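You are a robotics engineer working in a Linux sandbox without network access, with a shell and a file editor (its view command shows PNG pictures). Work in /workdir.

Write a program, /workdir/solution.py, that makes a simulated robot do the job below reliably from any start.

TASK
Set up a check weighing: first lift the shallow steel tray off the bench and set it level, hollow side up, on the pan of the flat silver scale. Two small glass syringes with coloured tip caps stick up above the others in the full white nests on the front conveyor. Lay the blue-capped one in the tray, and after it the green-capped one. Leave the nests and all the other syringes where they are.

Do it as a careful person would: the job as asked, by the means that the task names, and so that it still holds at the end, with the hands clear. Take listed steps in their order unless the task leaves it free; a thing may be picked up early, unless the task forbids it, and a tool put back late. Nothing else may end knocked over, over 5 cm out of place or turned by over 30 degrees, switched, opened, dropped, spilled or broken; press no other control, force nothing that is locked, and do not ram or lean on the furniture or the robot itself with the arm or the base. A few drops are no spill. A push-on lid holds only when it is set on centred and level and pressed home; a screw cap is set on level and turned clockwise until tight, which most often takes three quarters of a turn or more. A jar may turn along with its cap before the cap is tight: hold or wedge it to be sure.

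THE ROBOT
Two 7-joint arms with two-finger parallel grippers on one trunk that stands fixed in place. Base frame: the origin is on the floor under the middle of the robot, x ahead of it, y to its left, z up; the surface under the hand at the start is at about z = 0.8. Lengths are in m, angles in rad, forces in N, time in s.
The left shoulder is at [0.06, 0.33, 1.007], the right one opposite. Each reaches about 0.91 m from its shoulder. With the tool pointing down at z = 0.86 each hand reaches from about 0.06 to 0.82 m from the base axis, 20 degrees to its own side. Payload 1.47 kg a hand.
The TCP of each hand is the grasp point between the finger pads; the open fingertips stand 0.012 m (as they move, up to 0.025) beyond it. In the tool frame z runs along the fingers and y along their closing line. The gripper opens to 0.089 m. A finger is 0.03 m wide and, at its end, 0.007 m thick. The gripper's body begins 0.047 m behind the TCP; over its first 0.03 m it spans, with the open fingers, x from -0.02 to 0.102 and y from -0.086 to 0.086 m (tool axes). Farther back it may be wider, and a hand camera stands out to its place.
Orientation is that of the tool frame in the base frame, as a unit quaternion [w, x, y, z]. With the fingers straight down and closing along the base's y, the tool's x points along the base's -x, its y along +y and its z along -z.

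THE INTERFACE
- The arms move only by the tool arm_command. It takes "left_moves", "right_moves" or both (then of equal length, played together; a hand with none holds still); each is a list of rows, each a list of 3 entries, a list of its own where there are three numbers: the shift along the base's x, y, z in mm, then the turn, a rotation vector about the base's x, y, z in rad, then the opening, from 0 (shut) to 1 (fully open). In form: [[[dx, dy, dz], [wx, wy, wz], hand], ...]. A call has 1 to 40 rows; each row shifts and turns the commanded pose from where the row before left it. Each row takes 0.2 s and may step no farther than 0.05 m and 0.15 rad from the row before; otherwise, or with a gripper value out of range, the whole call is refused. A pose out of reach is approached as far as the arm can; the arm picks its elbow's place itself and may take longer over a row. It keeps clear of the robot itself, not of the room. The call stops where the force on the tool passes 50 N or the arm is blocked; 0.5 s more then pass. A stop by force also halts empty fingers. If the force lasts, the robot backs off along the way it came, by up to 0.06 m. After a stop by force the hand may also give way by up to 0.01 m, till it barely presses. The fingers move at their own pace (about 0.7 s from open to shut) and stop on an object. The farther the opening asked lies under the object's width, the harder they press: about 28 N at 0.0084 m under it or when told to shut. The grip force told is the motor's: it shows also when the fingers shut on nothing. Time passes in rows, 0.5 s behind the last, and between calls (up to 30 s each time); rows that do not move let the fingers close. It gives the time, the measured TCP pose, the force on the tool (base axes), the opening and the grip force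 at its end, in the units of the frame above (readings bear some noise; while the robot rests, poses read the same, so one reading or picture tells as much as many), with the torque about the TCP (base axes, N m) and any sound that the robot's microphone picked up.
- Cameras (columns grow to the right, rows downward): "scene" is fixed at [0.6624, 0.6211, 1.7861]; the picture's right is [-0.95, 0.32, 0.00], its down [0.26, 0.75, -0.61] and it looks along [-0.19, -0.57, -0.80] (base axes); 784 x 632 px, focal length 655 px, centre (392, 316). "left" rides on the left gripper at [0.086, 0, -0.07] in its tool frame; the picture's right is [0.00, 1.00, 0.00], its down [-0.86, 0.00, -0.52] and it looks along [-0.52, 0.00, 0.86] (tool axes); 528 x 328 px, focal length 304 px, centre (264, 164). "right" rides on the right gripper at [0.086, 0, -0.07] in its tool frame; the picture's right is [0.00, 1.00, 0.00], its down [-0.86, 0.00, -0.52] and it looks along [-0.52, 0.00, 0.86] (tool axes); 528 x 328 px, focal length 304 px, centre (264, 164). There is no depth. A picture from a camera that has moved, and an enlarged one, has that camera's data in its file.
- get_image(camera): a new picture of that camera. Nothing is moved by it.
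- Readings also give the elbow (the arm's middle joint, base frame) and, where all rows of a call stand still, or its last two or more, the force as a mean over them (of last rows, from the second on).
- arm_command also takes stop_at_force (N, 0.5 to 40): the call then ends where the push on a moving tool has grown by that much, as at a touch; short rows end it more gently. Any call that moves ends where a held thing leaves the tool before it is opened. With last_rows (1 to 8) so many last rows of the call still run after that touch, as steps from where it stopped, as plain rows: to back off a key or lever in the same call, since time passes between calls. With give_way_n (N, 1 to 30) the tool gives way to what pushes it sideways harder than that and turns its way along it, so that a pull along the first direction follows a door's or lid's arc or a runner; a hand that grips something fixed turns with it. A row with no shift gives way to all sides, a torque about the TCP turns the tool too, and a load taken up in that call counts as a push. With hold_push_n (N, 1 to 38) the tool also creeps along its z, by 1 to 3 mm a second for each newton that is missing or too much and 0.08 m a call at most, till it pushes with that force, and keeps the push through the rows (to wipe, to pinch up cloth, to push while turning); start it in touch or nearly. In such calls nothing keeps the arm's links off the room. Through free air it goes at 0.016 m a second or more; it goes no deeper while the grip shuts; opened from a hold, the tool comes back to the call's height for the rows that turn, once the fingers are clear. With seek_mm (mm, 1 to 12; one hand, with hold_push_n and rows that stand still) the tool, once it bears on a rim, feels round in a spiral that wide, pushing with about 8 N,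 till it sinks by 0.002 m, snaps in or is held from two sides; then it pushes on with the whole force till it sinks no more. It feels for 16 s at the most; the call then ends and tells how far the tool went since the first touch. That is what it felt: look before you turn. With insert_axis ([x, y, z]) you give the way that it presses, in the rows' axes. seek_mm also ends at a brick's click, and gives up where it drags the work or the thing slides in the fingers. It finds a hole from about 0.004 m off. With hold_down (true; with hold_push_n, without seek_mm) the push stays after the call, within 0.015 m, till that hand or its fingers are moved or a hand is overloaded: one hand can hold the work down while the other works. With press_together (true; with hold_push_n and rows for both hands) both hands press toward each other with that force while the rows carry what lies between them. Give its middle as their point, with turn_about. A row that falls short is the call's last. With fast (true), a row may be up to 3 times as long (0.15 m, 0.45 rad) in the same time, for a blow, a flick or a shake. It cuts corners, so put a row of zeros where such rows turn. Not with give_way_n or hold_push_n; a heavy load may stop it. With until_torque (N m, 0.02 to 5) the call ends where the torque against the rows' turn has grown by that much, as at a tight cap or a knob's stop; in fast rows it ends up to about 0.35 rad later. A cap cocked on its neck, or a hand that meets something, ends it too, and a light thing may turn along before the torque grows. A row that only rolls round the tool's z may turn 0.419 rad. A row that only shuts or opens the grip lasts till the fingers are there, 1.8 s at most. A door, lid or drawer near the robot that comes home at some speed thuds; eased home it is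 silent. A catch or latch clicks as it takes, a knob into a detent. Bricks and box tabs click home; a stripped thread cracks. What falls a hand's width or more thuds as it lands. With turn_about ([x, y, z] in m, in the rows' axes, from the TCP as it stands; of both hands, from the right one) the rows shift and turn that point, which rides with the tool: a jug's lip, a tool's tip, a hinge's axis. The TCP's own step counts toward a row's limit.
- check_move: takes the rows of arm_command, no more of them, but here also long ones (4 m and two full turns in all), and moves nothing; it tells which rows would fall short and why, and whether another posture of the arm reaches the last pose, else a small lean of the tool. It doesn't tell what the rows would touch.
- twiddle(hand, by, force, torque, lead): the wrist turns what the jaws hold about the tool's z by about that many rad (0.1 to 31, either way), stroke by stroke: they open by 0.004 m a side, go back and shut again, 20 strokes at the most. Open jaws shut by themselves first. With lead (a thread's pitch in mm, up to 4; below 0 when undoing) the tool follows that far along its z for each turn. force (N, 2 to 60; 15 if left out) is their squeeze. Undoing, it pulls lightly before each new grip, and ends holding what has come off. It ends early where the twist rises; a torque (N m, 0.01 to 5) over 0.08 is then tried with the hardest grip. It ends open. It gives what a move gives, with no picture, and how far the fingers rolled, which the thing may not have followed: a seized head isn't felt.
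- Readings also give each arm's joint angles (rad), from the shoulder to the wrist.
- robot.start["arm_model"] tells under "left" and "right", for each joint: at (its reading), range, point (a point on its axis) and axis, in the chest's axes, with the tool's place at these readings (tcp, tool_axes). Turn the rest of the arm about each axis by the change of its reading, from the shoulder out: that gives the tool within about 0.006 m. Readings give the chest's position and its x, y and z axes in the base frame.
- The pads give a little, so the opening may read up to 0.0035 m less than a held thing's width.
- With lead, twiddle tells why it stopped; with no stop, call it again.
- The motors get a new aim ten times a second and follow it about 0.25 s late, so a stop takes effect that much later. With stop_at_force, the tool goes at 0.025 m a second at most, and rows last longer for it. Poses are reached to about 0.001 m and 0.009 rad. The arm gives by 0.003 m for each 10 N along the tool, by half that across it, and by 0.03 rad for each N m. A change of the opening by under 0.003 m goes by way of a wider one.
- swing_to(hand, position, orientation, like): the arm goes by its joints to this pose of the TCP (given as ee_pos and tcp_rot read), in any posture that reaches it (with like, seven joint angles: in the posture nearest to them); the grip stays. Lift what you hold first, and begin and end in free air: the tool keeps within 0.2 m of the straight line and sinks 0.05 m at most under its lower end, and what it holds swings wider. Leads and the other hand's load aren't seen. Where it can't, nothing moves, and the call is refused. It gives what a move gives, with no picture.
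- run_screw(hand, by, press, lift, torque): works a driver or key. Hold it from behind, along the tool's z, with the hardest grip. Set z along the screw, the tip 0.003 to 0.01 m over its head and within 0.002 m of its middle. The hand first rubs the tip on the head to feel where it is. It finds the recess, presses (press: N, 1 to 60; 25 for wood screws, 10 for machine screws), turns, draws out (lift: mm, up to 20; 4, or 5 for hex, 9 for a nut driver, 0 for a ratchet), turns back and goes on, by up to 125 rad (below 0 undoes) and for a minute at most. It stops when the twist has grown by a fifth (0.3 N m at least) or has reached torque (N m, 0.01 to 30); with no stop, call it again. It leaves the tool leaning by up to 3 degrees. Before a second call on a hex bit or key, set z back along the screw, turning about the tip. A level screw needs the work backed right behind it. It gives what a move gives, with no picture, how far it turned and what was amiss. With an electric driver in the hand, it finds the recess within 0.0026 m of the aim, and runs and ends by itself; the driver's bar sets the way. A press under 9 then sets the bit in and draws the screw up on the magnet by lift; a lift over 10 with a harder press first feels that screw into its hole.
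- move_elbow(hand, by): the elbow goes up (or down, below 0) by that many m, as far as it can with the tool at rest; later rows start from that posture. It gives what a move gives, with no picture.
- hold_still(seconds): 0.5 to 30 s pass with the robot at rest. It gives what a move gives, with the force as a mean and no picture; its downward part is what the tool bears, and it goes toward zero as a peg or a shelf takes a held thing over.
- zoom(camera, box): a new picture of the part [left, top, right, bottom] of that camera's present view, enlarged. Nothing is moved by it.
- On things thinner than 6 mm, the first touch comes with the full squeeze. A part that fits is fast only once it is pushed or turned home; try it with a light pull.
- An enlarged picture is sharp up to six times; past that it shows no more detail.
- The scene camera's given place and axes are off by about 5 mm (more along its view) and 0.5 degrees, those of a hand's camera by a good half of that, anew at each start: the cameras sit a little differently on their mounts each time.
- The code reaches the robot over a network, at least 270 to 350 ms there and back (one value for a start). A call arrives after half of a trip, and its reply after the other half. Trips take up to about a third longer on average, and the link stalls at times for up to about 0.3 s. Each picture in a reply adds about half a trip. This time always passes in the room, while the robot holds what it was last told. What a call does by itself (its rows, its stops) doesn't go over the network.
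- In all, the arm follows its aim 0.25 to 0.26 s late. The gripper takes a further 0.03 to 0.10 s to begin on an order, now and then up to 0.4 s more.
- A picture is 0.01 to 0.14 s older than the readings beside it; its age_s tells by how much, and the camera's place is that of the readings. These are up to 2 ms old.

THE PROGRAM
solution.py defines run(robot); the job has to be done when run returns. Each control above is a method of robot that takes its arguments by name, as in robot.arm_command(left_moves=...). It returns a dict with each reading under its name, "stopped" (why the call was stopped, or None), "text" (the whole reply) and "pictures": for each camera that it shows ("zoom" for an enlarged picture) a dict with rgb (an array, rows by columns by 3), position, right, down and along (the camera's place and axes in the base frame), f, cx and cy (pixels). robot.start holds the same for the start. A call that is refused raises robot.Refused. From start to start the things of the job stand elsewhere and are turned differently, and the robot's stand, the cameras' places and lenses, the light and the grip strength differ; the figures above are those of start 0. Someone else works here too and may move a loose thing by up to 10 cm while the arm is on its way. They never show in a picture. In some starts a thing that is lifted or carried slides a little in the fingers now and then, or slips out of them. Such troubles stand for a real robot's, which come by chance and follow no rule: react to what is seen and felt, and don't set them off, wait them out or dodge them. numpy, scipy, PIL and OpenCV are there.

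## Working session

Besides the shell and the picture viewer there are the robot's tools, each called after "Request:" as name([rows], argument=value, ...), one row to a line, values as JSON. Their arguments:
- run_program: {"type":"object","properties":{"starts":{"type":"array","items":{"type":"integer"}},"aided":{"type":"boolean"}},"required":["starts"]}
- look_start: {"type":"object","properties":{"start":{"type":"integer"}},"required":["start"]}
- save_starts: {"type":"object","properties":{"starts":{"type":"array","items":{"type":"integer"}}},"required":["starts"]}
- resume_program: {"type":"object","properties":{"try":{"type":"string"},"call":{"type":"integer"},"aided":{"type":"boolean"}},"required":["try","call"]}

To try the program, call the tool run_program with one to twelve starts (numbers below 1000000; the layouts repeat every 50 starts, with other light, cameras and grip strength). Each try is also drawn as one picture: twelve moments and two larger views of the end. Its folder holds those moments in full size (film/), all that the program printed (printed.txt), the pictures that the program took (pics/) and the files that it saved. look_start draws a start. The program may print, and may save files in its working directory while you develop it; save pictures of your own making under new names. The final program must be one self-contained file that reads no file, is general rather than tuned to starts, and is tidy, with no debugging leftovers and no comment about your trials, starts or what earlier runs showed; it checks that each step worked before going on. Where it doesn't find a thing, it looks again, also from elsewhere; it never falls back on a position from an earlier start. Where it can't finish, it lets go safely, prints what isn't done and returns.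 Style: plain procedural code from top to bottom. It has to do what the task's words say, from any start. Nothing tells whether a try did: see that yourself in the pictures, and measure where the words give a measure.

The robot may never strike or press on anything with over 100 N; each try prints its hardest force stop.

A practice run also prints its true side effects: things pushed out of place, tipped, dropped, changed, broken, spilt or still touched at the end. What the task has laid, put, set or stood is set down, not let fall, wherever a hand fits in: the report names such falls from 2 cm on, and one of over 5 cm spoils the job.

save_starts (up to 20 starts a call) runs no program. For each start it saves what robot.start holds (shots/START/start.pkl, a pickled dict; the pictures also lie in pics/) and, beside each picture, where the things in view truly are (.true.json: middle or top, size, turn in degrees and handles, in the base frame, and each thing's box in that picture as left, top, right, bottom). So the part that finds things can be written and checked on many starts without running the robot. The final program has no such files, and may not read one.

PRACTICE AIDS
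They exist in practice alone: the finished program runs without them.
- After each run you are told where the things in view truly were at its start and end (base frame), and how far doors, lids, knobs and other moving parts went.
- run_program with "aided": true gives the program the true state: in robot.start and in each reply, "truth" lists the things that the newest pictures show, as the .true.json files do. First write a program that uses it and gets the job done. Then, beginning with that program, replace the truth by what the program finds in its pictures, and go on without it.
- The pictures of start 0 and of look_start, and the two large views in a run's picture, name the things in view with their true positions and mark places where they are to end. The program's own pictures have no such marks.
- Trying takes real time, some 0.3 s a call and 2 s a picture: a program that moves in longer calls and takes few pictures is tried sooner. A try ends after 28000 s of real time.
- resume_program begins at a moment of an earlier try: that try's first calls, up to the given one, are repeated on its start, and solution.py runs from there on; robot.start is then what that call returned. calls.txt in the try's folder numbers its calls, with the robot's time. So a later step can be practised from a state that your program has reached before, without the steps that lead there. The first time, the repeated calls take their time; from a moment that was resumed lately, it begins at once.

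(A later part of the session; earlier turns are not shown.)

View /tmp/m1.png

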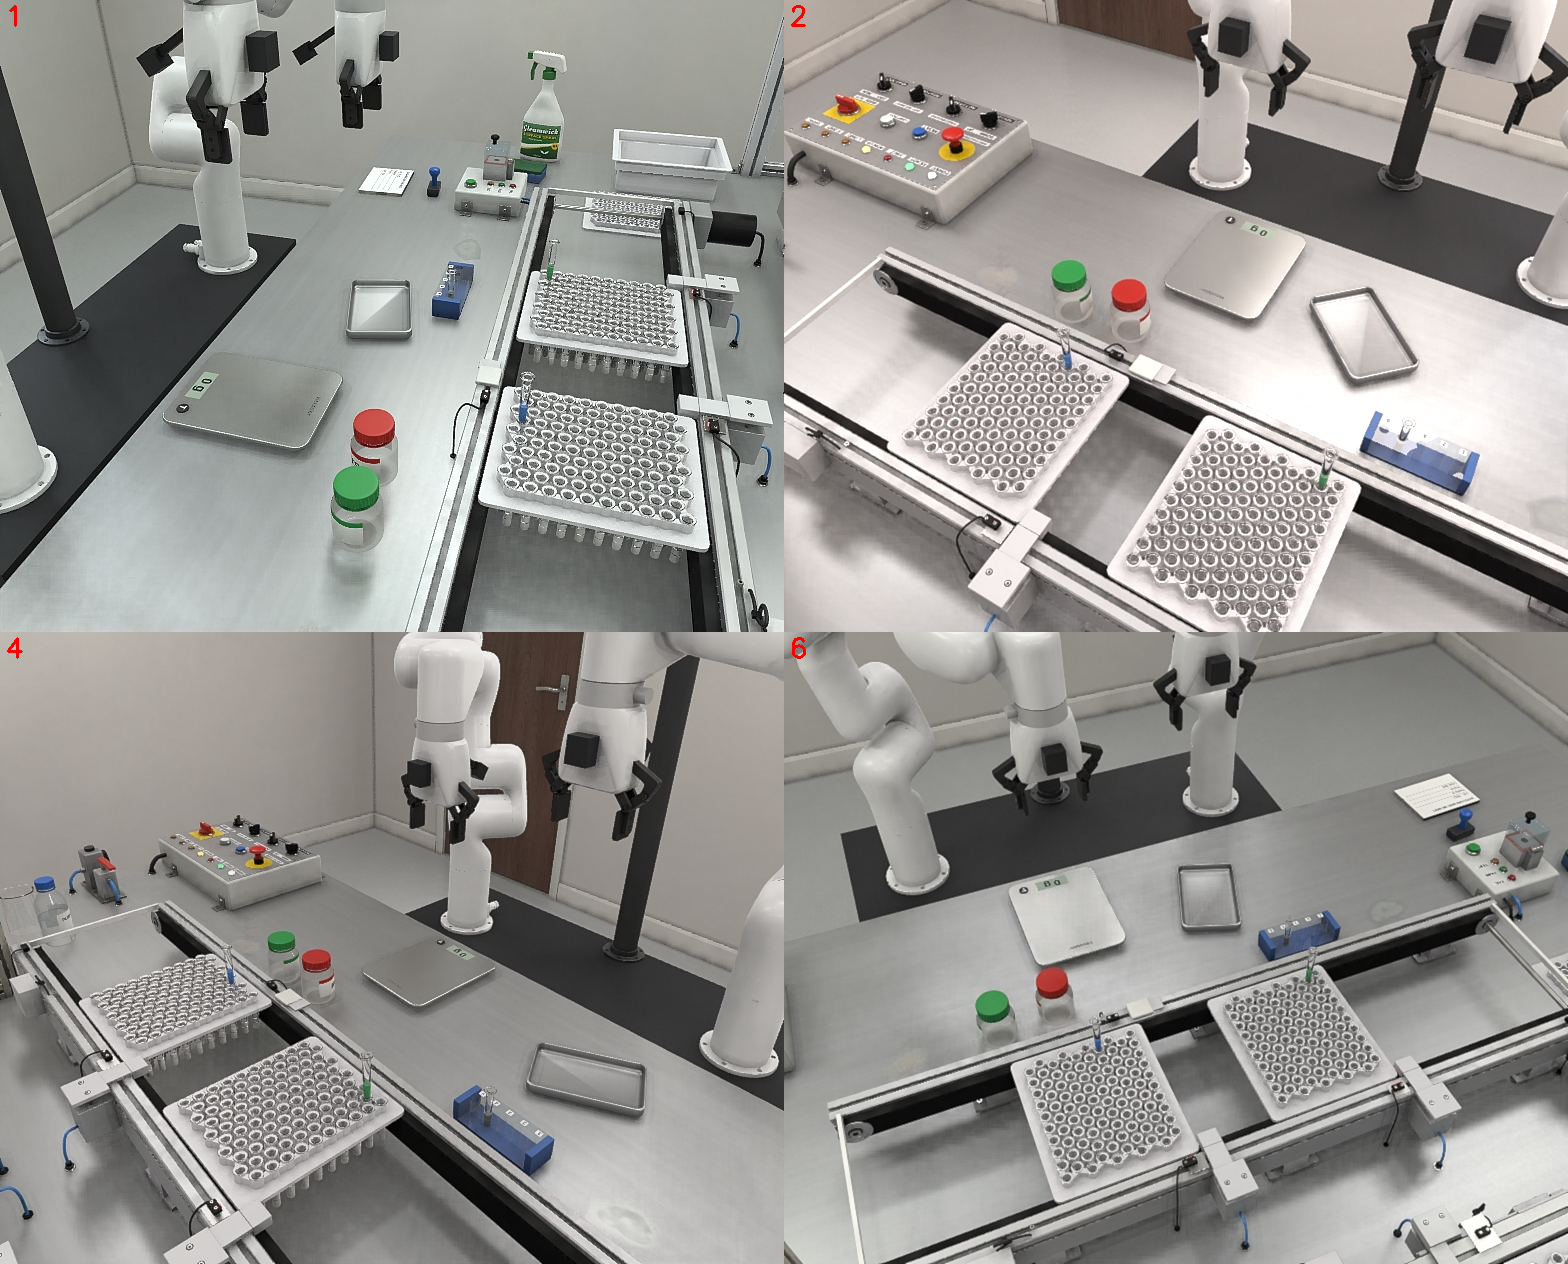

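View /tmp/m2.png

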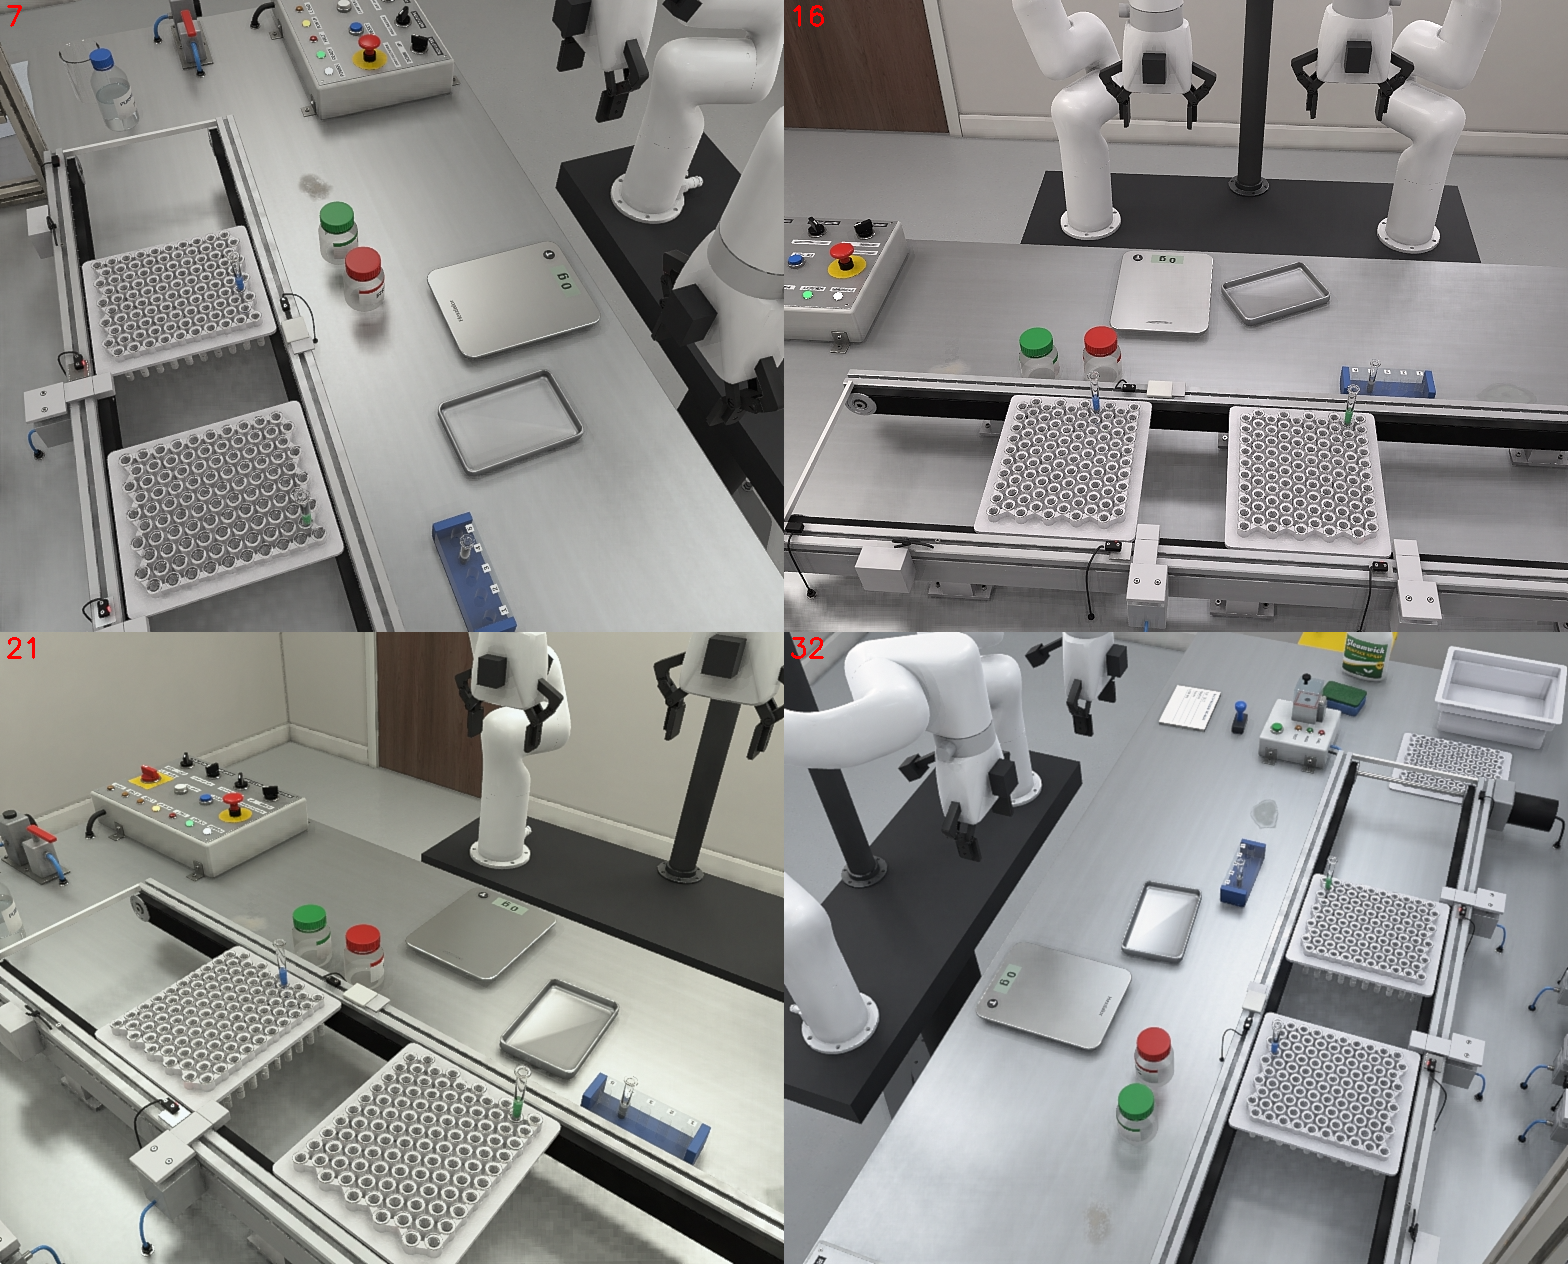

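```bash
cd /workdir; cat > solution.py <<'E'
import numpy as np, cv2, pickle
from scipy.spatial.transform import Rotation as Rot
DOWN=np.diag([-1.,1,-1])
def proj(c,p):
    d=np.asarray(p)-c['position']; z=d@c['along']
    return np.array([c['cx']+c['f']*(d@c['right'])/z,c['cy']+c['f']*(d@c['down'])/z])
def pose(r,h):
    q=r[h+'_tcp_rot']; return np.array(r[h+'_ee_pos']),Rot.from_quat([q[1],q[2],q[3],q[0]]).as_matrix()
def move(robot,r,h,p,R,g,**k):
    p0,R0=pose(r,h); d=np.array(p)-p0; w=Rot.from_matrix(R@R0.T).as_rotvec()
    n=int(max(np.linalg.norm(d)/0.04,np.linalg.norm(w)/0.13))+1
    r=robot.arm_command(**{h+'_moves':[[list(d*1000/n),list(w/n),g]]*n},**k)
    print(h,p,'->',r[h+'_ee_pos'],r[h+'_tcp_rot'],r['stopped'],list(r['pictures']),r['time_s'],r[h+'_joint angles'])
    return r
def run(robot):
    r=robot.start
    T={t['name']:t for t in r['truth']} if isinstance(r['truth'],list) else None
    print(type(r['truth']), list(T))
    c=r['pictures']['scene']
    for n,s in [('blue capped syringe',45),('green capped syringe',45),('steel tray',70)]:
        u,v=proj(c,T[n]['centre'])
        z=robot.zoom(camera='scene',box=[int(u-s),int(v-s),int(u+s),int(v+s)])
        print(z.keys(),z['text'],{k:(x.shape if k=='rgb' else x) for k,x in z['pictures']['zoom'].items()})
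    u,v=proj(c,r['left_ee_pos'])
    robot.zoom(camera='scene',box=[int(u-110),int(v-150),int(u+110),int(v+50)])
    t=T['steel tray']['centre']
    r=move(robot,r,'left',[t[0]+0.0,t[1],0.95],DOWN,1)
    print(r['text'])
    z=robot.zoom(camera='left',box=[132,0,396,164]);print({k:(x.shape if k=='rgb' else x) for k,x in z['pictures']['zoom'].items()})
    r=move(robot,r,'left',[t[0]-0.08,t[1],0.87],DOWN,1)
    r=move(robot,r,'left',[t[0],t[1],1.1],DOWN,1)
    b=T['blue capped syringe']['centre']
    R=Rot.from_euler('y',-30,degrees=True).as_matrix()@DOWN
    r=move(robot,r,'right',[b[0]-0.08,b[1],1.04],R,1)
    c=r['pictures'].get('right') or robot.get_image(camera='right')['pictures']['right']
    u,v=proj(c,b)
    robot.zoom(camera='right',box=[int(u-60),int(v-60),int(u+60),int(v+60)])
    r=move(robot,r,'right',[b[0]-0.08,b[1],1.04],R,0)
    print(r['text'])
    print(robot.check_move(right_moves=[[[0,0,0],[0,0,1.5],1],[[0,0,0],[0,0,1.5],1]]))
E
```

```text
(no output)
```

Request:
run_program(starts=[0], aided=true)

```text
start 0: the program ran to its end; ended at 15 s after 13 calls; force stops 0; side effects: none; picture: runs/003_start0/film.png
truly, at the start (base frame, m): steel tray middle [0.349, 0.256, 0.809], turned -126.0 degrees; check scale pan top [0.378, -0.15, 0.818], turned -90.0 degrees; blue capped syringe middle [0.741, -0.209, 0.948], turned -90.0 degrees; green capped syringe middle [0.741, 0.134, 0.948], turned -90.0 degrees; front left syringe nest middle [0.826, 0.075, 0.906], turned -90.0 degrees; front right syringe nest middle [0.826, -0.235, 0.906], turned -90.0 degrees; grey capped syringe middle [0.575, 0.195, 0.837], turned -90.0 degrees; check scale middle [0.36, -0.15, 0.809], turned -90.0 degrees; red pot lid middle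 [0.565, -0.23, 0.879], turned -90.0 degrees; blue sample rack middle [0.575, 0.22, 0.817], turned -90.0 degrees; check scale tare button middle [0.274, -0.205, 0.819], slid to -0.0 (shut 0.0, open 0.002); reject pot middle [0.565, -0.23, 0.841], turned -90.0 degrees; green pot lid middle [0.575, -0.33, 0.879], turned -90.0 degrees
truly, at the end (base frame, m): steel tray middle [0.349, 0.256, 0.809], turned -126.0 degrees; check scale pan top [0.378, -0.15, 0.818], turned -90.0 degrees; blue capped syringe middle [0.741, -0.209, 0.948], turned -90.0 degrees; green capped syringe middle [0.741, 0.134, 0.948], turned -90.0 degrees; front left syringe nest middle [0.826, 0.075, 0.906], turned -90.0 degrees; front right syringe nest middle [0.826, -0.235, 0.906], turned -90.0 degrees; syringe middle [0.733, -0.192, 0.884], turned -90.0 degrees; syringe middle [0.733, -0.226, 0.884], turned -90.0 degrees; syringe middle [0.743, -0.209, 0.884], turned -90.0 degrees; syringe middle [0.733, -0.158, 0.884], turned -90.0 degrees; syringe middle [0.733, -0.261, 0.884], turned -90.0 degrees; syringe middle [0.743, -0.175, 0.884], turned -90.0 degrees; syringe middle [0.743, -0.244, 0.884], turned -90.0 degrees; syringe middle [0.753, -0.192, 0.884], turned -90.0 degrees; syringe middle [0.753, -0.226, 0.884], turned -90.0 degrees; syringe middle [0.763, -0.209, 0.884], turned -90.0 degrees
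truly, parts that move: check scale tare button slides from 0 (shut) to 2 (open) mm: -0 at the start, -0 to -0 on the way, -0 at the end
sture reaches the last pose from here)', 'right hand would fall short': 'row 1, 2 (row 1: joint 7 at its end (1 is at the shoulder); short by 0.0 m and 0.716 rad; no clear posture reaches the last pose from here)', 'truth': [{'name': 'steel tray', 'centre': [0.349, 0.256, 0.809], 'size': [0.17, 0.11, 0.018], 'yaw': -126.0, 'tilt': 0, 'foot_top_z': [0.8, 0.818]}, {'name': 'check scale pan', 'top': [0.378, -0.15, 0.818], 'size': [0.146, 0.14], 'yaw': -90.0}, {'name': 'blue capped syringe', 'centre': [0.741, -0.209, 0.948], 'size': [0.017, 0.017, 0.064], 'yaw': -90.0, 'tilt': 0, 'foot_top_z': [0.916, 0.98]}, {'name': 'green capped syringe', 'centre': [0.741, 0.134, 0.948], 'size': [0.017, 0.017, 0.064], 'yaw': -90.0, 'tilt': 0, 'foot_top_z': [0.916, 0.98]}, {'name': 'front left syringe nest', 'centre': [0.826, 0.075, 0.906], 'size': [0.2, 0.23, 0.017], 'yaw': -90.0, 'tilt': 0, 'foot_top_z': [0.897, 0.914]}, {'name': 'front right syringe nest', 'centre': [0.826, -0.235, 0.906], 'size': [0.2, 0.23, 0.017], 'yaw': -90.0, 'tilt': 0, 'foot_top_z': [0.897, 0.914]}, {'name': 'syringe', 'centre': [0.733, -0.192, 0.884], 'size': [0.017, 0.017, 0.064], 'yaw': -90.0, 'tilt': 0, 'foot_top_z': [0.852, 0.916]}, {'name': 'syringe', 'centre': [0.733, -0.226, 0.884], 'size': [0.017, 0.017, 0.064], 'yaw': -90.0, 'tilt': 0, 'foot_top_z': [0.852, 0.916]}, {'name': 'syringe', 'centre': [0.743, -0.209, 0.884], 'size': [0.017, 0.017, 0.064], 'yaw': -90.0, 'tilt': 0, 'foot_top_z': [0.852, 0.916]}, {'name': 'syringe', 'centre': [0.733, -0.158, 0.884], 'size': [0.017, 0.017, 0.064], 'yaw': -90.0, 'tilt': 0, 'foot_top_z': [0.852, 0.916]}, {'name': 'syringe', 'centre':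 [0.733, -0.261, 0.884], 'size': [0.017, 0.017, 0.064], 'yaw': -90.0, 'tilt': 0, 'foot_top_z': [0.852, 0.916]}, {'name': 'syringe', 'centre': [0.743, -0.175, 0.884], 'size': [0.017, 0.017, 0.064], 'yaw': -90.0, 'tilt': 0, 'foot_top_z': [0.852, 0.916]}, {'name': 'syringe', 'centre': [0.743, -0.244, 0.884], 'size': [0.017, 0.017, 0.064], 'yaw': -90.0, 'tilt': 0, 'foot_top_z': [0.852, 0.916]}, {'name': 'syringe', 'centre': [0.753, -0.192, 0.884], 'size': [0.017, 0.017, 0.064], 'yaw': -90.0, 'tilt': 0, 'foot_top_z': [0.852, 0.916]}, {'name': 'syringe', 'centre': [0.753, -0.226, 0.884], 'size': [0.017, 0.017, 0.064], 'yaw': -90.0, 'tilt': 0, 'foot_top_z': [0.852, 0.916]}, {'name': 'syringe', 'centre': [0.763, -0.209, 0.884], 'size': [0.017, 0.017, 0.064], 'yaw': -90.0, 'tilt': 0, 'foot_top_z': [0.852, 0.916]}], 'pictures': {}}
```

```bash
cd /workdir; ls runs/003_start0 runs/003_start0/pics; cat runs/003_start0/calls.txt | cut -c1-200; cut -c1-700 runs/003_start0/printed.txt | head -90
```

```text
runs/003_start0:
calls.txt
film
film.png
pics
printed.txt
solution.py

runs/003_start0/pics:
000_left.json
000_left.png
000_right.json
000_right.png
000_scene.json
000_scene.png
001_zoom.json
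001_zoom.png
002_zoom.json
002_zoom.png
003_zoom.json
003_zoom.png
004_zoom.json
004_zoom.png
006_zoom.json
006_zoom.png
011_right.json
011_right.png
013_zoom.json
013_zoom.png
1 0.3 s zoom
2 0.9 s zoom
3 1.5 s zoom
4 2.1 s zoom
5 4.3 s arm_command
6 4.8 s zoom
7 6.5 s arm_command
8 8.8 s arm_command
9 11.7 s arm_command
10 12.1 s get_image
11 12.8 s zoom
12 14.6 s arm_command
13 15.0 s check_move
<class 'list'> ['steel tray', 'check scale pan', 'blue capped syringe', 'green capped syringe', 'front left syringe nest', 'front right syringe nest', 'grey capped syringe', 'check scale', 'red pot lid', 'blue sample rack', 'check scale tare button', 'reject pot', 'green pot lid']
dict_keys(['stopped', 'text', '7.02 times; it has an f, cx and cy of its own', 'truth', 'pictures']) 7.02 times; it has an f, cx and cy of its own {'position': array([0.6624, 0.6211, 1.7861]), 'right': array([-0.9471,  0.3211,  0.    ]), 'down': array([ 0.2553,  0.753 , -0.6064]), 'along': array([-0.1947, -0.5743, -0.7951]), 'f': 4598.6, 'cx': 1789.4, 'cy': 716.3, 'age_s': 0.014, 'rgb': (632, 784, 3)}
dict_keys(['stopped', 'text', '7.02 times; it has an f, cx and cy of its own', 'truth', 'pictures']) 7.02 times; it has an f, cx and cy of its own {'position': array([0.6624, 0.6211, 1.7861]), 'right': array([-0.9471,  0.3211,  0.    ]), 'down': array([ 0.2553,  0.753 , -0.6064]), 'along': array([-0.1947, -0.5743, -0.7951]), 'f': 4598.6, 'cx': 1536.6, 'cy': -477.5, 'age_s': 0.032, 'rgb': (632, 784, 3)}
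dict_keys(['stopped', 'text', '4.51 times; it has an f, cx and cy of its own', 'truth', 'pictures']) 4.51 times; it has an f, cx and cy of its own {'position': array([0.6624, 0.6211, 1.7861]), 'right': array([-0.9471,  0.3211,  0.    ]), 'down': array([ 0.2553,  0.753 , -0.6064]), 'along': array([-0.1947, -0.5743, -0.7951]), 'f': 2956.2, 'cx': -113.6, 'cy': -352.1, 'age_s': 0.043, 'rgb': (632, 784, 3)}
left [0.349, 0.256, 0.95] -> [0.3487, 0.2561, 0.9498] [-0.001, 0.0, 1.0, 0.0] None [] 4.3 [1.115, -0.808, -0.731, 2.588, -0.531, 1.262, -2.405]
time_s: 4.3
left_ee_pos: [0.3487, 0.2561, 0.9498]
left_tcp_rot: [-0.001, 0.0, 1.0, 0.0]
left_wrist_force: [0.6, -0.4, -0.4]
left_torque: [-0.01, -0.05, 0.0]
left_grip_width: 0.0889
left_grasp_force: 0.0
left_joint angles: [1.115, -0.808, -0.731, 2.588, -0.531, 1.262, -2.405]
left_elbow: [0.0102, 0.5119, 1.2392]
right_ee_pos: [0.3782, -0.1013, 1.1732]
right_tcp_rot: [0.0, 0.0, 1.0, 0.0]
right_wrist_force: [-0.1, -0.1, 0.7]
right_torque: [0.01, 0.02, 0.02]
right_grip_width: 0.0891
right_grasp_force: 0.0
right_joint angles: [0.794, -0.232, -0.14, 1.688, -0.033, 1.684, -2.487]
right_elbow: [0.0554, -0.3461, 1.3044]
left joints allow a turn about the tool's z of: [1.396, -6.283]
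chest position: [-0.0, -0.0001, 1.0069]
chest axes: [[1.0, 0.0, 0.0], [0.0, 1.0, 0.0], [0.0, 0.0, 1.0]]
{'position': array([0.2625, 0.2564, 1.02  ]), 'right': array([0.0022, 1.    , 0.    ]), 'down': array([ 0.8553, -0.002 ,  0.5182]), 'along': array([ 0.5182, -0.0011, -0.8553]), 'f': 608.0, 'cx': 264.0, 'cy': 328.0, 'age_s': 0.025, 'rgb': (328, 528, 3)}
left [0.26899999999999996, 0.256, 0.87] -> [0.27, 0.2556, 0.8695] [0.001, 0.0, 1.0, 0.001] None [] 6.5 [0.963, -0.998, -0.677, 2.958, -0.618, 1.145, -2.304]
left [0.349, 0.256, 1.1] -> [0.3486, 0.256, 1.101] [0.0, 0.0, 1.0, -0.001] None [] 8.8 [1.143, -0.768, -0.553, 2.175, -0.375, 1.649, -2.447]
right [0.661, -0.209, 1.04] -> [0.6606, -0.2087, 1.0407] [0.258, 0.0, 0.966, -0.002] None [] 11.7 [0.569, 0.112, -0.356, 1.901, -0.131, 0.63, -2.829]
right [0.661, -0.209, 1.04] -> [0.6609, -0.209, 1.039] [0.26, 0.001, 0.966, 0.001] None [] 14.6 [0.567, 0.112, -0.356, 1.909, -0.124, 0.616, -2.833]
time_s: 14.6
left_ee_pos: [0.349, 0.2565, 1.1008]
left_tcp_rot: [0.0, 0.0, 1.0, 0.0]
left_wrist_force: [-0.2, 0.3, -0.4]
left_torque: [-0.03, 0.0, 0.02]
left_grip_width: 0.0889
left_grasp_force: 0.1
left_joint angles: [1.143, -0.768, -0.555, 2.175, -0.377, 1.649, -2.449]
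left_elbow: [0.0148, 0.4999, 1.2476]
right_ee_pos: [0.6609, -0.209, 1.039]
right_tcp_rot: [0.26, 0.001, 0.966, 0.001]
right_wrist_force: [1.2, -0.7, 0.3]
right_torque: [0.02, 0.0, 0.01]
right_grip_width: 0.0
right_grasp_force: 23.0
right_joint angles: [0.567, 0.112, -0.356, 1.909, -0.124, 0.616, -2.833]
right_elbow: [0.1412, -0.301, 1.2959]
right joints allow a turn about the tool's z of: [6.283, -0.175]
chest position: [-0.0, -0.0001, 1.0069]
chest axes: [[1.0, 0.0, 0.0], [0.0, 1.0, 0.0], [0.0, 0.0, 1.0]]
{'stopped': None, 'text': 'right hand would fall short: row 1, 2 (row 1: joint 7 at its end (1 is at the shoulder); short by 0.0 m and 0.716 rad; no clear posture reaches the last pose from here)', 'right hand would fall short': 'row 1, 2 (row 1: joint 7 at its end (1 is at the shoulder); short by 0.0 m and 0.716 rad; no clear posture reaches the last pose from here)', 'truth': [{'name': 'steel tray', 'centre': [0.349, 0.256, 0.809], 'size': [0.17, 0.11, 0.018], 'yaw': -126.0, 'tilt': 0, 'foot_top_z': [0.8, 0.818]}, {'name': 'check scale pan', 'top': [0.378, -0.15, 0.818], 'size': [0.146, 0.14], 'yaw': -90.0}, {'name': 'blue capped syringe', 'centre': [0.741, -0.209, 0.948], 'size': [0.017, 
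```

```bash
cd /workdir; cat > dev/cat.py <<'E'
import sys,cv2,numpy as np
# usage: cat.py out cols files...
ims=[cv2.imread(f) for f in sys.argv[3:]]; cols=int(sys.argv[2])
h=max(i.shape[0] for i in ims); w=max(i.shape[1] for i in ims)
o=[]
for f,i in zip(sys.argv[3:],ims):
    z=np.zeros((h,w,3),np.uint8); z[:i.shape[0],:i.shape[1]]=i
    cv2.putText(z,f.split('/')[-1][:-4],(4,14),0,0.45,(0,0,255),1); o.append(z)
while len(o)%cols: o.append(np.zeros_like(o[0]))
cv2.imwrite(sys.argv[1],np.vstack([np.hstack(o[i:i+cols]) for i in range(0,len(o),cols)]))
E
P=runs/003_start0/pics; python3 dev/cat.py /tmp/a.png 2 $P/00[1-4]_zoom.png;  python3 dev/cat.py /tmp/b.png 3 $P/006_zoom.png $P/011_right.png $P/013_zoom.png
```

```text
(no output)
```

View /tmp/a.png

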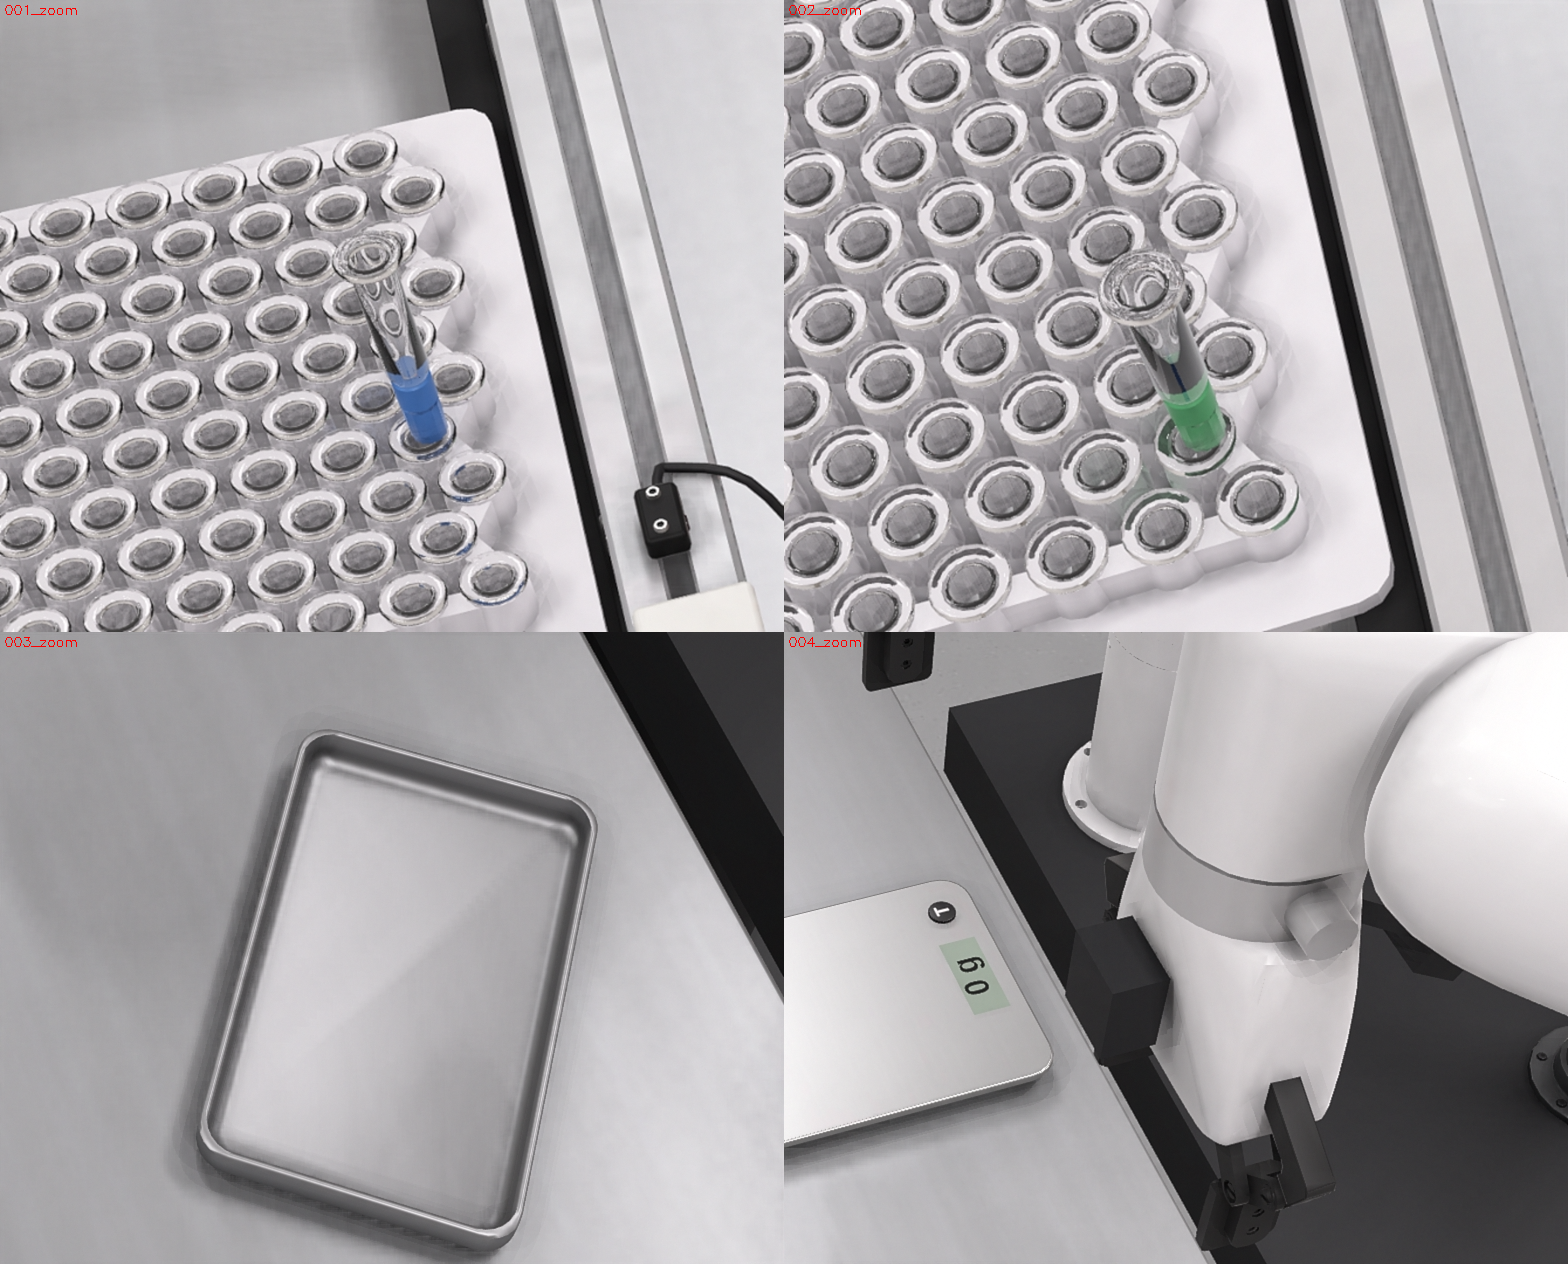

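View /tmp/b.png

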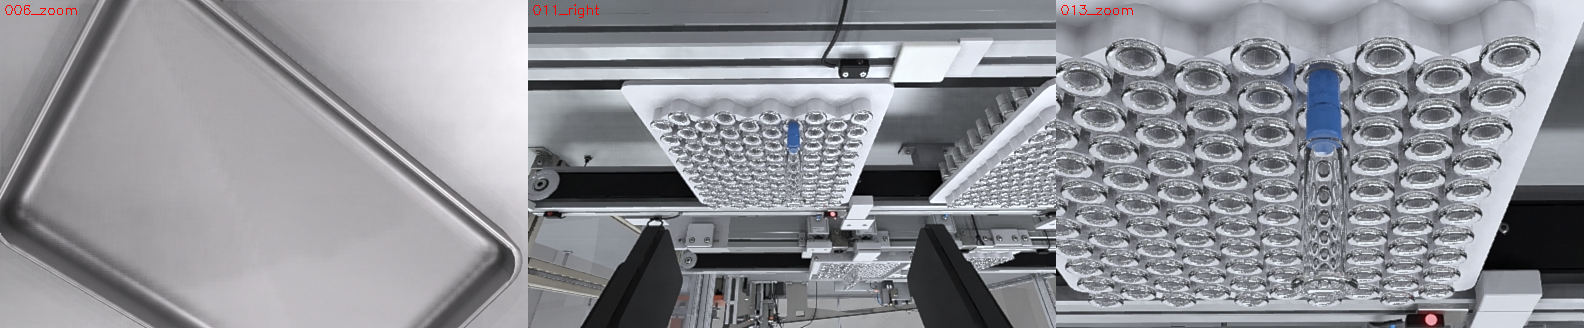

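```bash
cd /workdir; cat > solution.py <<'E'
import numpy as np, cv2, pickle
from scipy.spatial.transform import Rotation as Rot
DOWN=np.diag([-1.,1,-1])
def proj(c,p):
    d=np.asarray(p)-c['position']; z=d@c['along']
    return np.array([c['cx']+c['f']*(d@c['right'])/z,c['cy']+c['f']*(d@c['down'])/z])
def pose(r,h):
    q=r[h+'_tcp_rot']; return np.array(r[h+'_ee_pos']),Rot.from_quat([q[1],q[2],q[3],q[0]]).as_matrix()
CMD={}
def move(robot,h,p,R,g,step=0.04,**k):
    p0,R0=CMD[h]; d=np.array(p)-p0; w=Rot.from_matrix(R@R0.T).as_rotvec()
    n=int(max(np.linalg.norm(d)/step,np.linalg.norm(w)/0.13))+1
    r=robot.arm_command(**{h+'_moves':[[list(d*1000/n),list(w/n),g]]*n},**k)
    CMD[h]=pose(r,h) if r['stopped'] else (np.array(p),R)
    print(h,np.round(p,4),'->',r[h+'_ee_pos'],r[h+'_tcp_rot'],r['stopped'],r['time_s'],r[h+'_wrist_force'],r[h+'_grip_width'],r[h+'_joint angles'])
    return r
def Rz(a): return Rot.from_euler('z',a,degrees=True).as_matrix()
def Ry(a): return Rot.from_euler('y',a,degrees=True).as_matrix()
def run(robot):
    r=robot.start
    for h in('left','right'): CMD[h]=pose(r,h)
    c=r['pictures']['scene']
    # side view
    p=np.array([0.5,0.1,1.1])
    y=p-c['position']; y/=np.linalg.norm(y); y=-y
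    z=np.array([0,0,-1.]); z-=y*(z@y); z/=np.linalg.norm(z)
    print(y,z)
    R=np.c_[np.cross(y,z),y,z]
    out=[]
    for g in (1,0):
        r=move(robot,'left',p,R,g); r=robot.hold_still(seconds=1)
        u,v=proj(c,p-0.08*z)
        zz=robot.zoom(camera='scene',box=[int(u-170),int(v-170),int(u+170),int(v+170)])
        out.append((pose(r,'left'),zz['pictures']['zoom']))
    pickle.dump(out,open('side.pkl','wb'))
    for g,tilt in [(0,0),(0.35,0),(1,0),(0.12,45)]:
        R=Ry(tilt)@DOWN
        r=move(robot,'left',[0.42,0.06,0.86],R,g)
        r=move(robot,'left',[0.42,0.06,0.84],R,g)
        robot.get_image(camera='left')
        r=move(robot,'left',[0.42,0.06,0.805],R,g,step=0.002,stop_at_force=2)
        print(r['text'][:300])
        r=robot.hold_still(seconds=1); print(r['left_ee_pos'],r['left_wrist_force'])
        r=move(robot,'left',[0.42,0.06,0.86],R,g)
E
```

```text
(no output)
```

Request:
run_program(starts=[0])

```text
start 0: the program ran to its end; ended at 51 s after 30 calls; force stops 0; side effects: none; picture: runs/004_start0/film.png
truly, at the start (base frame, m): steel tray middle [0.349, 0.256, 0.809], turned -126.0 degrees; check scale pan top [0.378, -0.15, 0.818], turned -90.0 degrees; blue capped syringe middle [0.741, -0.209, 0.948], turned -90.0 degrees; green capped syringe middle [0.741, 0.134, 0.948], turned -90.0 degrees; front left syringe nest middle [0.826, 0.075, 0.906], turned -90.0 degrees; front right syringe nest middle [0.826, -0.235, 0.906], turned -90.0 degrees; grey capped syringe middle [0.575, 0.195, 0.837], turned -90.0 degrees; check scale middle [0.36, -0.15, 0.809], turned -90.0 degrees; red pot lid middle [0.565, -0.23, 0.879], turned -90.0 degrees; blue sample rack middle [0.575, 0.22, 0.817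], turned -90.0 degrees; check scale tare button middle [0.274, -0.205, 0.819], slid to -0.0 (shut 0.0, open 0.002); reject pot middle [0.565, -0.23, 0.841], turned -90.0 degrees; green pot lid middle [0.575, -0.33, 0.879], turned -90.0 degrees
truly, at the end (base frame, m): steel tray middle [0.349, 0.256, 0.809], turned -126.0 degrees; check scale pan top [0.378, -0.15, 0.818], turned -90.0 degrees; blue capped syringe middle [0.741, -0.209, 0.948], turned -90.0 degrees; green capped syringe middle [0.741, 0.134, 0.948], turned -90.0 degrees; front left syringe nest middle [0.826, 0.075, 0.906], turned -90.0 degrees; front right syringe nest middle [0.826, -0.235, 0.906], turned -90.0 degrees; grey capped syringe middle [0.575, 0.195, 0.837], turned -90.0 degrees; check scale middle [0.36, -0.15, 0.809], turned -90.0 degrees; blue sample rack middle [0.575, 0.22, 0.817], turned -90.0 degrees; syringe middle [0.733, 0.049, 0.884], turned -90.0 degrees; syringe middle [0.733, 0.083, 0.884], turned -90.0 degrees; syringe middle [0.733, 0.014, 0.884], turned -90.0 degrees; syringe middle [0.733, 0.118, 0.884], turned -90.0 degrees; syringe middle [0.743, 0.066, 0.884], turned -90.0 degrees; red pot lid middle [0.565, -0.23, 0.879], turned -90.0 degrees; reject pot middle [0.565, -0.23, 0.841], turned -90.0 degrees
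truly, parts that move: check scale tare button slides from 0 (shut) to 2 (open) mm: -0 at the start, -0 to -0 on the way, -0 at the end
588, 0.825] [-0.2, 0.6, 0.1]
left [0.42 0.06 0.86] -> [0.4195, 0.0588, 0.8595] [0.0, -0.001, 1.0, 0.0] None 29.5 [-0.5, 0.5, -0.9] 0.0306 [1.382, 0.117, -0.744, 2.271, 0.112, 0.787, -2.576]
left [0.42 0.06 0.86] -> [0.42, 0.0592, 0.8596] [-0.001, -0.002, 1.0, 0.0] None 31.0 [-1.2, 0.0, 0.9] 0.0888 [1.381, 0.119, -0.744, 2.267, 0.113, 0.791, -2.578]
left [0.42 0.06 0.84] -> [0.4201, 0.0603, 0.8402] [-0.002, -0.002, 1.0, 0.001] None 32.1 [-0.2, 0.0, 0.1] 0.0888 [1.36, 0.168, -0.723, 2.285, 0.166, 0.74, -2.618]
left [0.42  0.06  0.805] -> [0.4202, 0.0601, 0.8124] [-0.001, -0.002, 1.0, 0.0] stopped in row 17 (left hand): the force on the tool changed by as much as was asked; the commanded pose now lies on the row's line, as far along as the tool got 37.1 [-0.9, -0.4, 0.8] 0.0888 [1.321, 0.239, -0.677, 2.3, 0.244, 0.668, -2.674]
time_s: 37.1
left_ee_pos: [0.4202, 0.0601, 0.8124]
left_tcp_rot: [-0.001, -0.002, 1.0, 0.0]
left_wrist_force: [-0.9, -0.4, 0.8]
left_torque: [-0.03, -0.01, 0.0]
left_grip_width: 0.0888
left_grasp_force: 0.1
left_joint angles: [1.321, 0.239, -0.677, 2.3, 0.244, 0.668, -2.674]
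left_elbow: [0.1213, 0.2
[0.4202, 0.0601, 0.8124] [0.6, 0.4, 0.2]
left [0.42 0.06 0.86] -> [0.4194, 0.0604, 0.8608] [0.0, 0.003, 1.0, 0.0] None 40.6 [-0.1, -0.2, 0.3] 0.0888 [1.346, 0.106, -0.709, 2.274, 0.099, 0.789, -2.578]
left [0.42 0.06 0.86] -> [0.4197, 0.0598, 0.8595] [-0.383, 0.001, 0.924, -0.001] None 43.0 [0.9, -0.3, 0.1] 0.0115 [0.867, 0.705, -0.545, 1.517, 0.562, 1.803, -2.95]
left [0.42 0.06 0.84] -> [0.4205, 0.0599, 0.8405] [-0.383, 0.001, 0.924, -0.001] None 44.1 [0.0, 0.0, -0.3] 0.0115 [0.857, 0.735, -0.529, 1.524, 0.569, 1.77, -2.962]
left [0.42  0.06  0.805] -> [0.4201, 0.0601, 0.8283] [-0.383, 0.001, 0.924, 0.0] stopped in row 8 (left hand): the force on the tool changed by as much as was asked; the commanded pose now lies on the row's line, as far along as the tool got 47.4 [-0.8, 0.4, 0.0] 0.0115 [0.871, 0.757, -0.546, 1.532, 0.585, 1.752, -2.978]
time_s: 47.4
left_ee_pos: [0.4201, 0.0601, 0.8283]
left_tcp_rot: [-0.383, 0.001, 0.924, 0.0]
left_wrist_force: [-0.8, 0.4, 0.0]
left_torque: [0.03, 0.0, -0.01]
left_grip_width: 0.0115
left_grasp_force: 0.1
left_joint angles: [0.871, 0.757, -0.546, 1.532, 0.585, 1.752, -2.978]
left_elbow: [0.2297, 0.
[0.4201, 0.0601, 0.8283] [-0.6, -0.5, 0.9]
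left [0.42 0.06 0.86] -> [0.4192, 0.0607, 0.8593] [-0.383, 0.001, 0.924, 0.0] None 50.4 [0.5, -0.6, -0.5] 0.0115 [0.869, 0.702, -0.546, 1.524, 0.56, 1.799, -2.95]
```

```bash
cd /workdir; grep -E "stopped in|^\[" runs/004_start0/printed.txt | cut -c1-130; ls runs/004_start0 runs/004_start0/pics; python3 - <<'E'
import pickle,numpy as np,cv2
o=pickle.load(open('/workdir/runs/004_start0/side.pkl','rb'))
def proj(c,p):
    d=np.asarray(p)-c['position']; z=d@c['along']
    return np.array([c['cx']+c['f']*(d@c['right'])/z,c['cy']+c['f']*(d@c['down'])/z])
ims=[]
for (p,R),c in o:
    im=c['rgb'][:,:,::-1].copy()
    for x in np.arange(-0.1,0.141,0.02):
        a=proj(c,p+R@[x,0,-0.22]);b=proj(c,p+R@[x,0,0.04]); cv2.line(im,tuple(a.astype(int)),tuple(b.astype(int)),(0,0,255) if abs(x)<1e-6 else (0,200,0),1)
    for z in np.arange(-0.22,0.041,0.02):
        a=proj(c,p+R@[-0.1,0,z]);b=proj(c,p+R@[0.14,0,z]); cv2.line(im,tuple(a.astype(int)),tuple(b.astype(int)),(0,0,255) if abs(z)<1e-6 else (0,200,0),1)
    ims.append(im)
cv2.imwrite('/tmp/a.png',np.hstack(ims))
E
python3 dev/cat.py /tmp/b.png 2 runs/004_start0/pics/0[0-9][1-9]_left.png runs/004_start0/pics/0[1-9]0_left.png
```

```text
[0.18523417 0.59436899 0.78256873] [ 0.23284099  0.74712709 -0.62256421]
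left [0.42  0.06  0.805] -> [0.3742, 0.0863, 0.8251] [-0.018, -0.039, 0.991, -0.13] stopped in row 12 (left hand): the force on th
[0.3741, 0.0863, 0.8251] [0.4, -0.3, 0.7]
left [0.42  0.06  0.805] -> [0.4203, 0.0589, 0.825] [-0.001, -0.002, 1.0, 0.0] stopped in row 9 (left hand): the force on the tool
[0.4203, 0.0588, 0.825] [-0.2, 0.6, 0.1]
left [0.42  0.06  0.805] -> [0.4202, 0.0601, 0.8124] [-0.001, -0.002, 1.0, 0.0] stopped in row 17 (left hand): the force on the to
[0.4202, 0.0601, 0.8124] [0.6, 0.4, 0.2]
left [0.42  0.06  0.805] -> [0.4201, 0.0601, 0.8283] [-0.383, 0.001, 0.924, 0.0] stopped in row 8 (left hand): the force on the to
[0.4201, 0.0601, 0.8283] [-0.6, -0.5, 0.9]
runs/004_start0:
calls.txt
film
film.png
pics
printed.txt
side.pkl
solution.py

runs/004_start0/pics:
000_left.json
000_left.png
000_right.json
000_right.png
000_scene.json
000_scene.png
003_zoom.json
003_zoom.png
007_zoom.json
007_zoom.png
011_left.json
011_left.png
018_left.json
018_left.png
026_left.json
026_left.png
033_left.json
033_left.png[ WARN:0@0.034] global loadsave.cpp:275 findDecoder imread_('runs/004_start0/pics/0[1-9]0_left.png'): can't open/read file: check file path/integrity
Traceback (most recent call last):
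  File "/workdir/dev/cat.py", line 4, in <module>
    h=max(i.shape[0] for i in ims); w=max(i.shape[1] for i in ims)
  File "/workdir/dev/cat.py", line 4, in <genexpr>
    h=max(i.shape[0] for i in ims); w=max(i.shape[1] for i in ims)
          ^^^^^^^
AttributeError: 'NoneType' object has no attribute 'shape'
```

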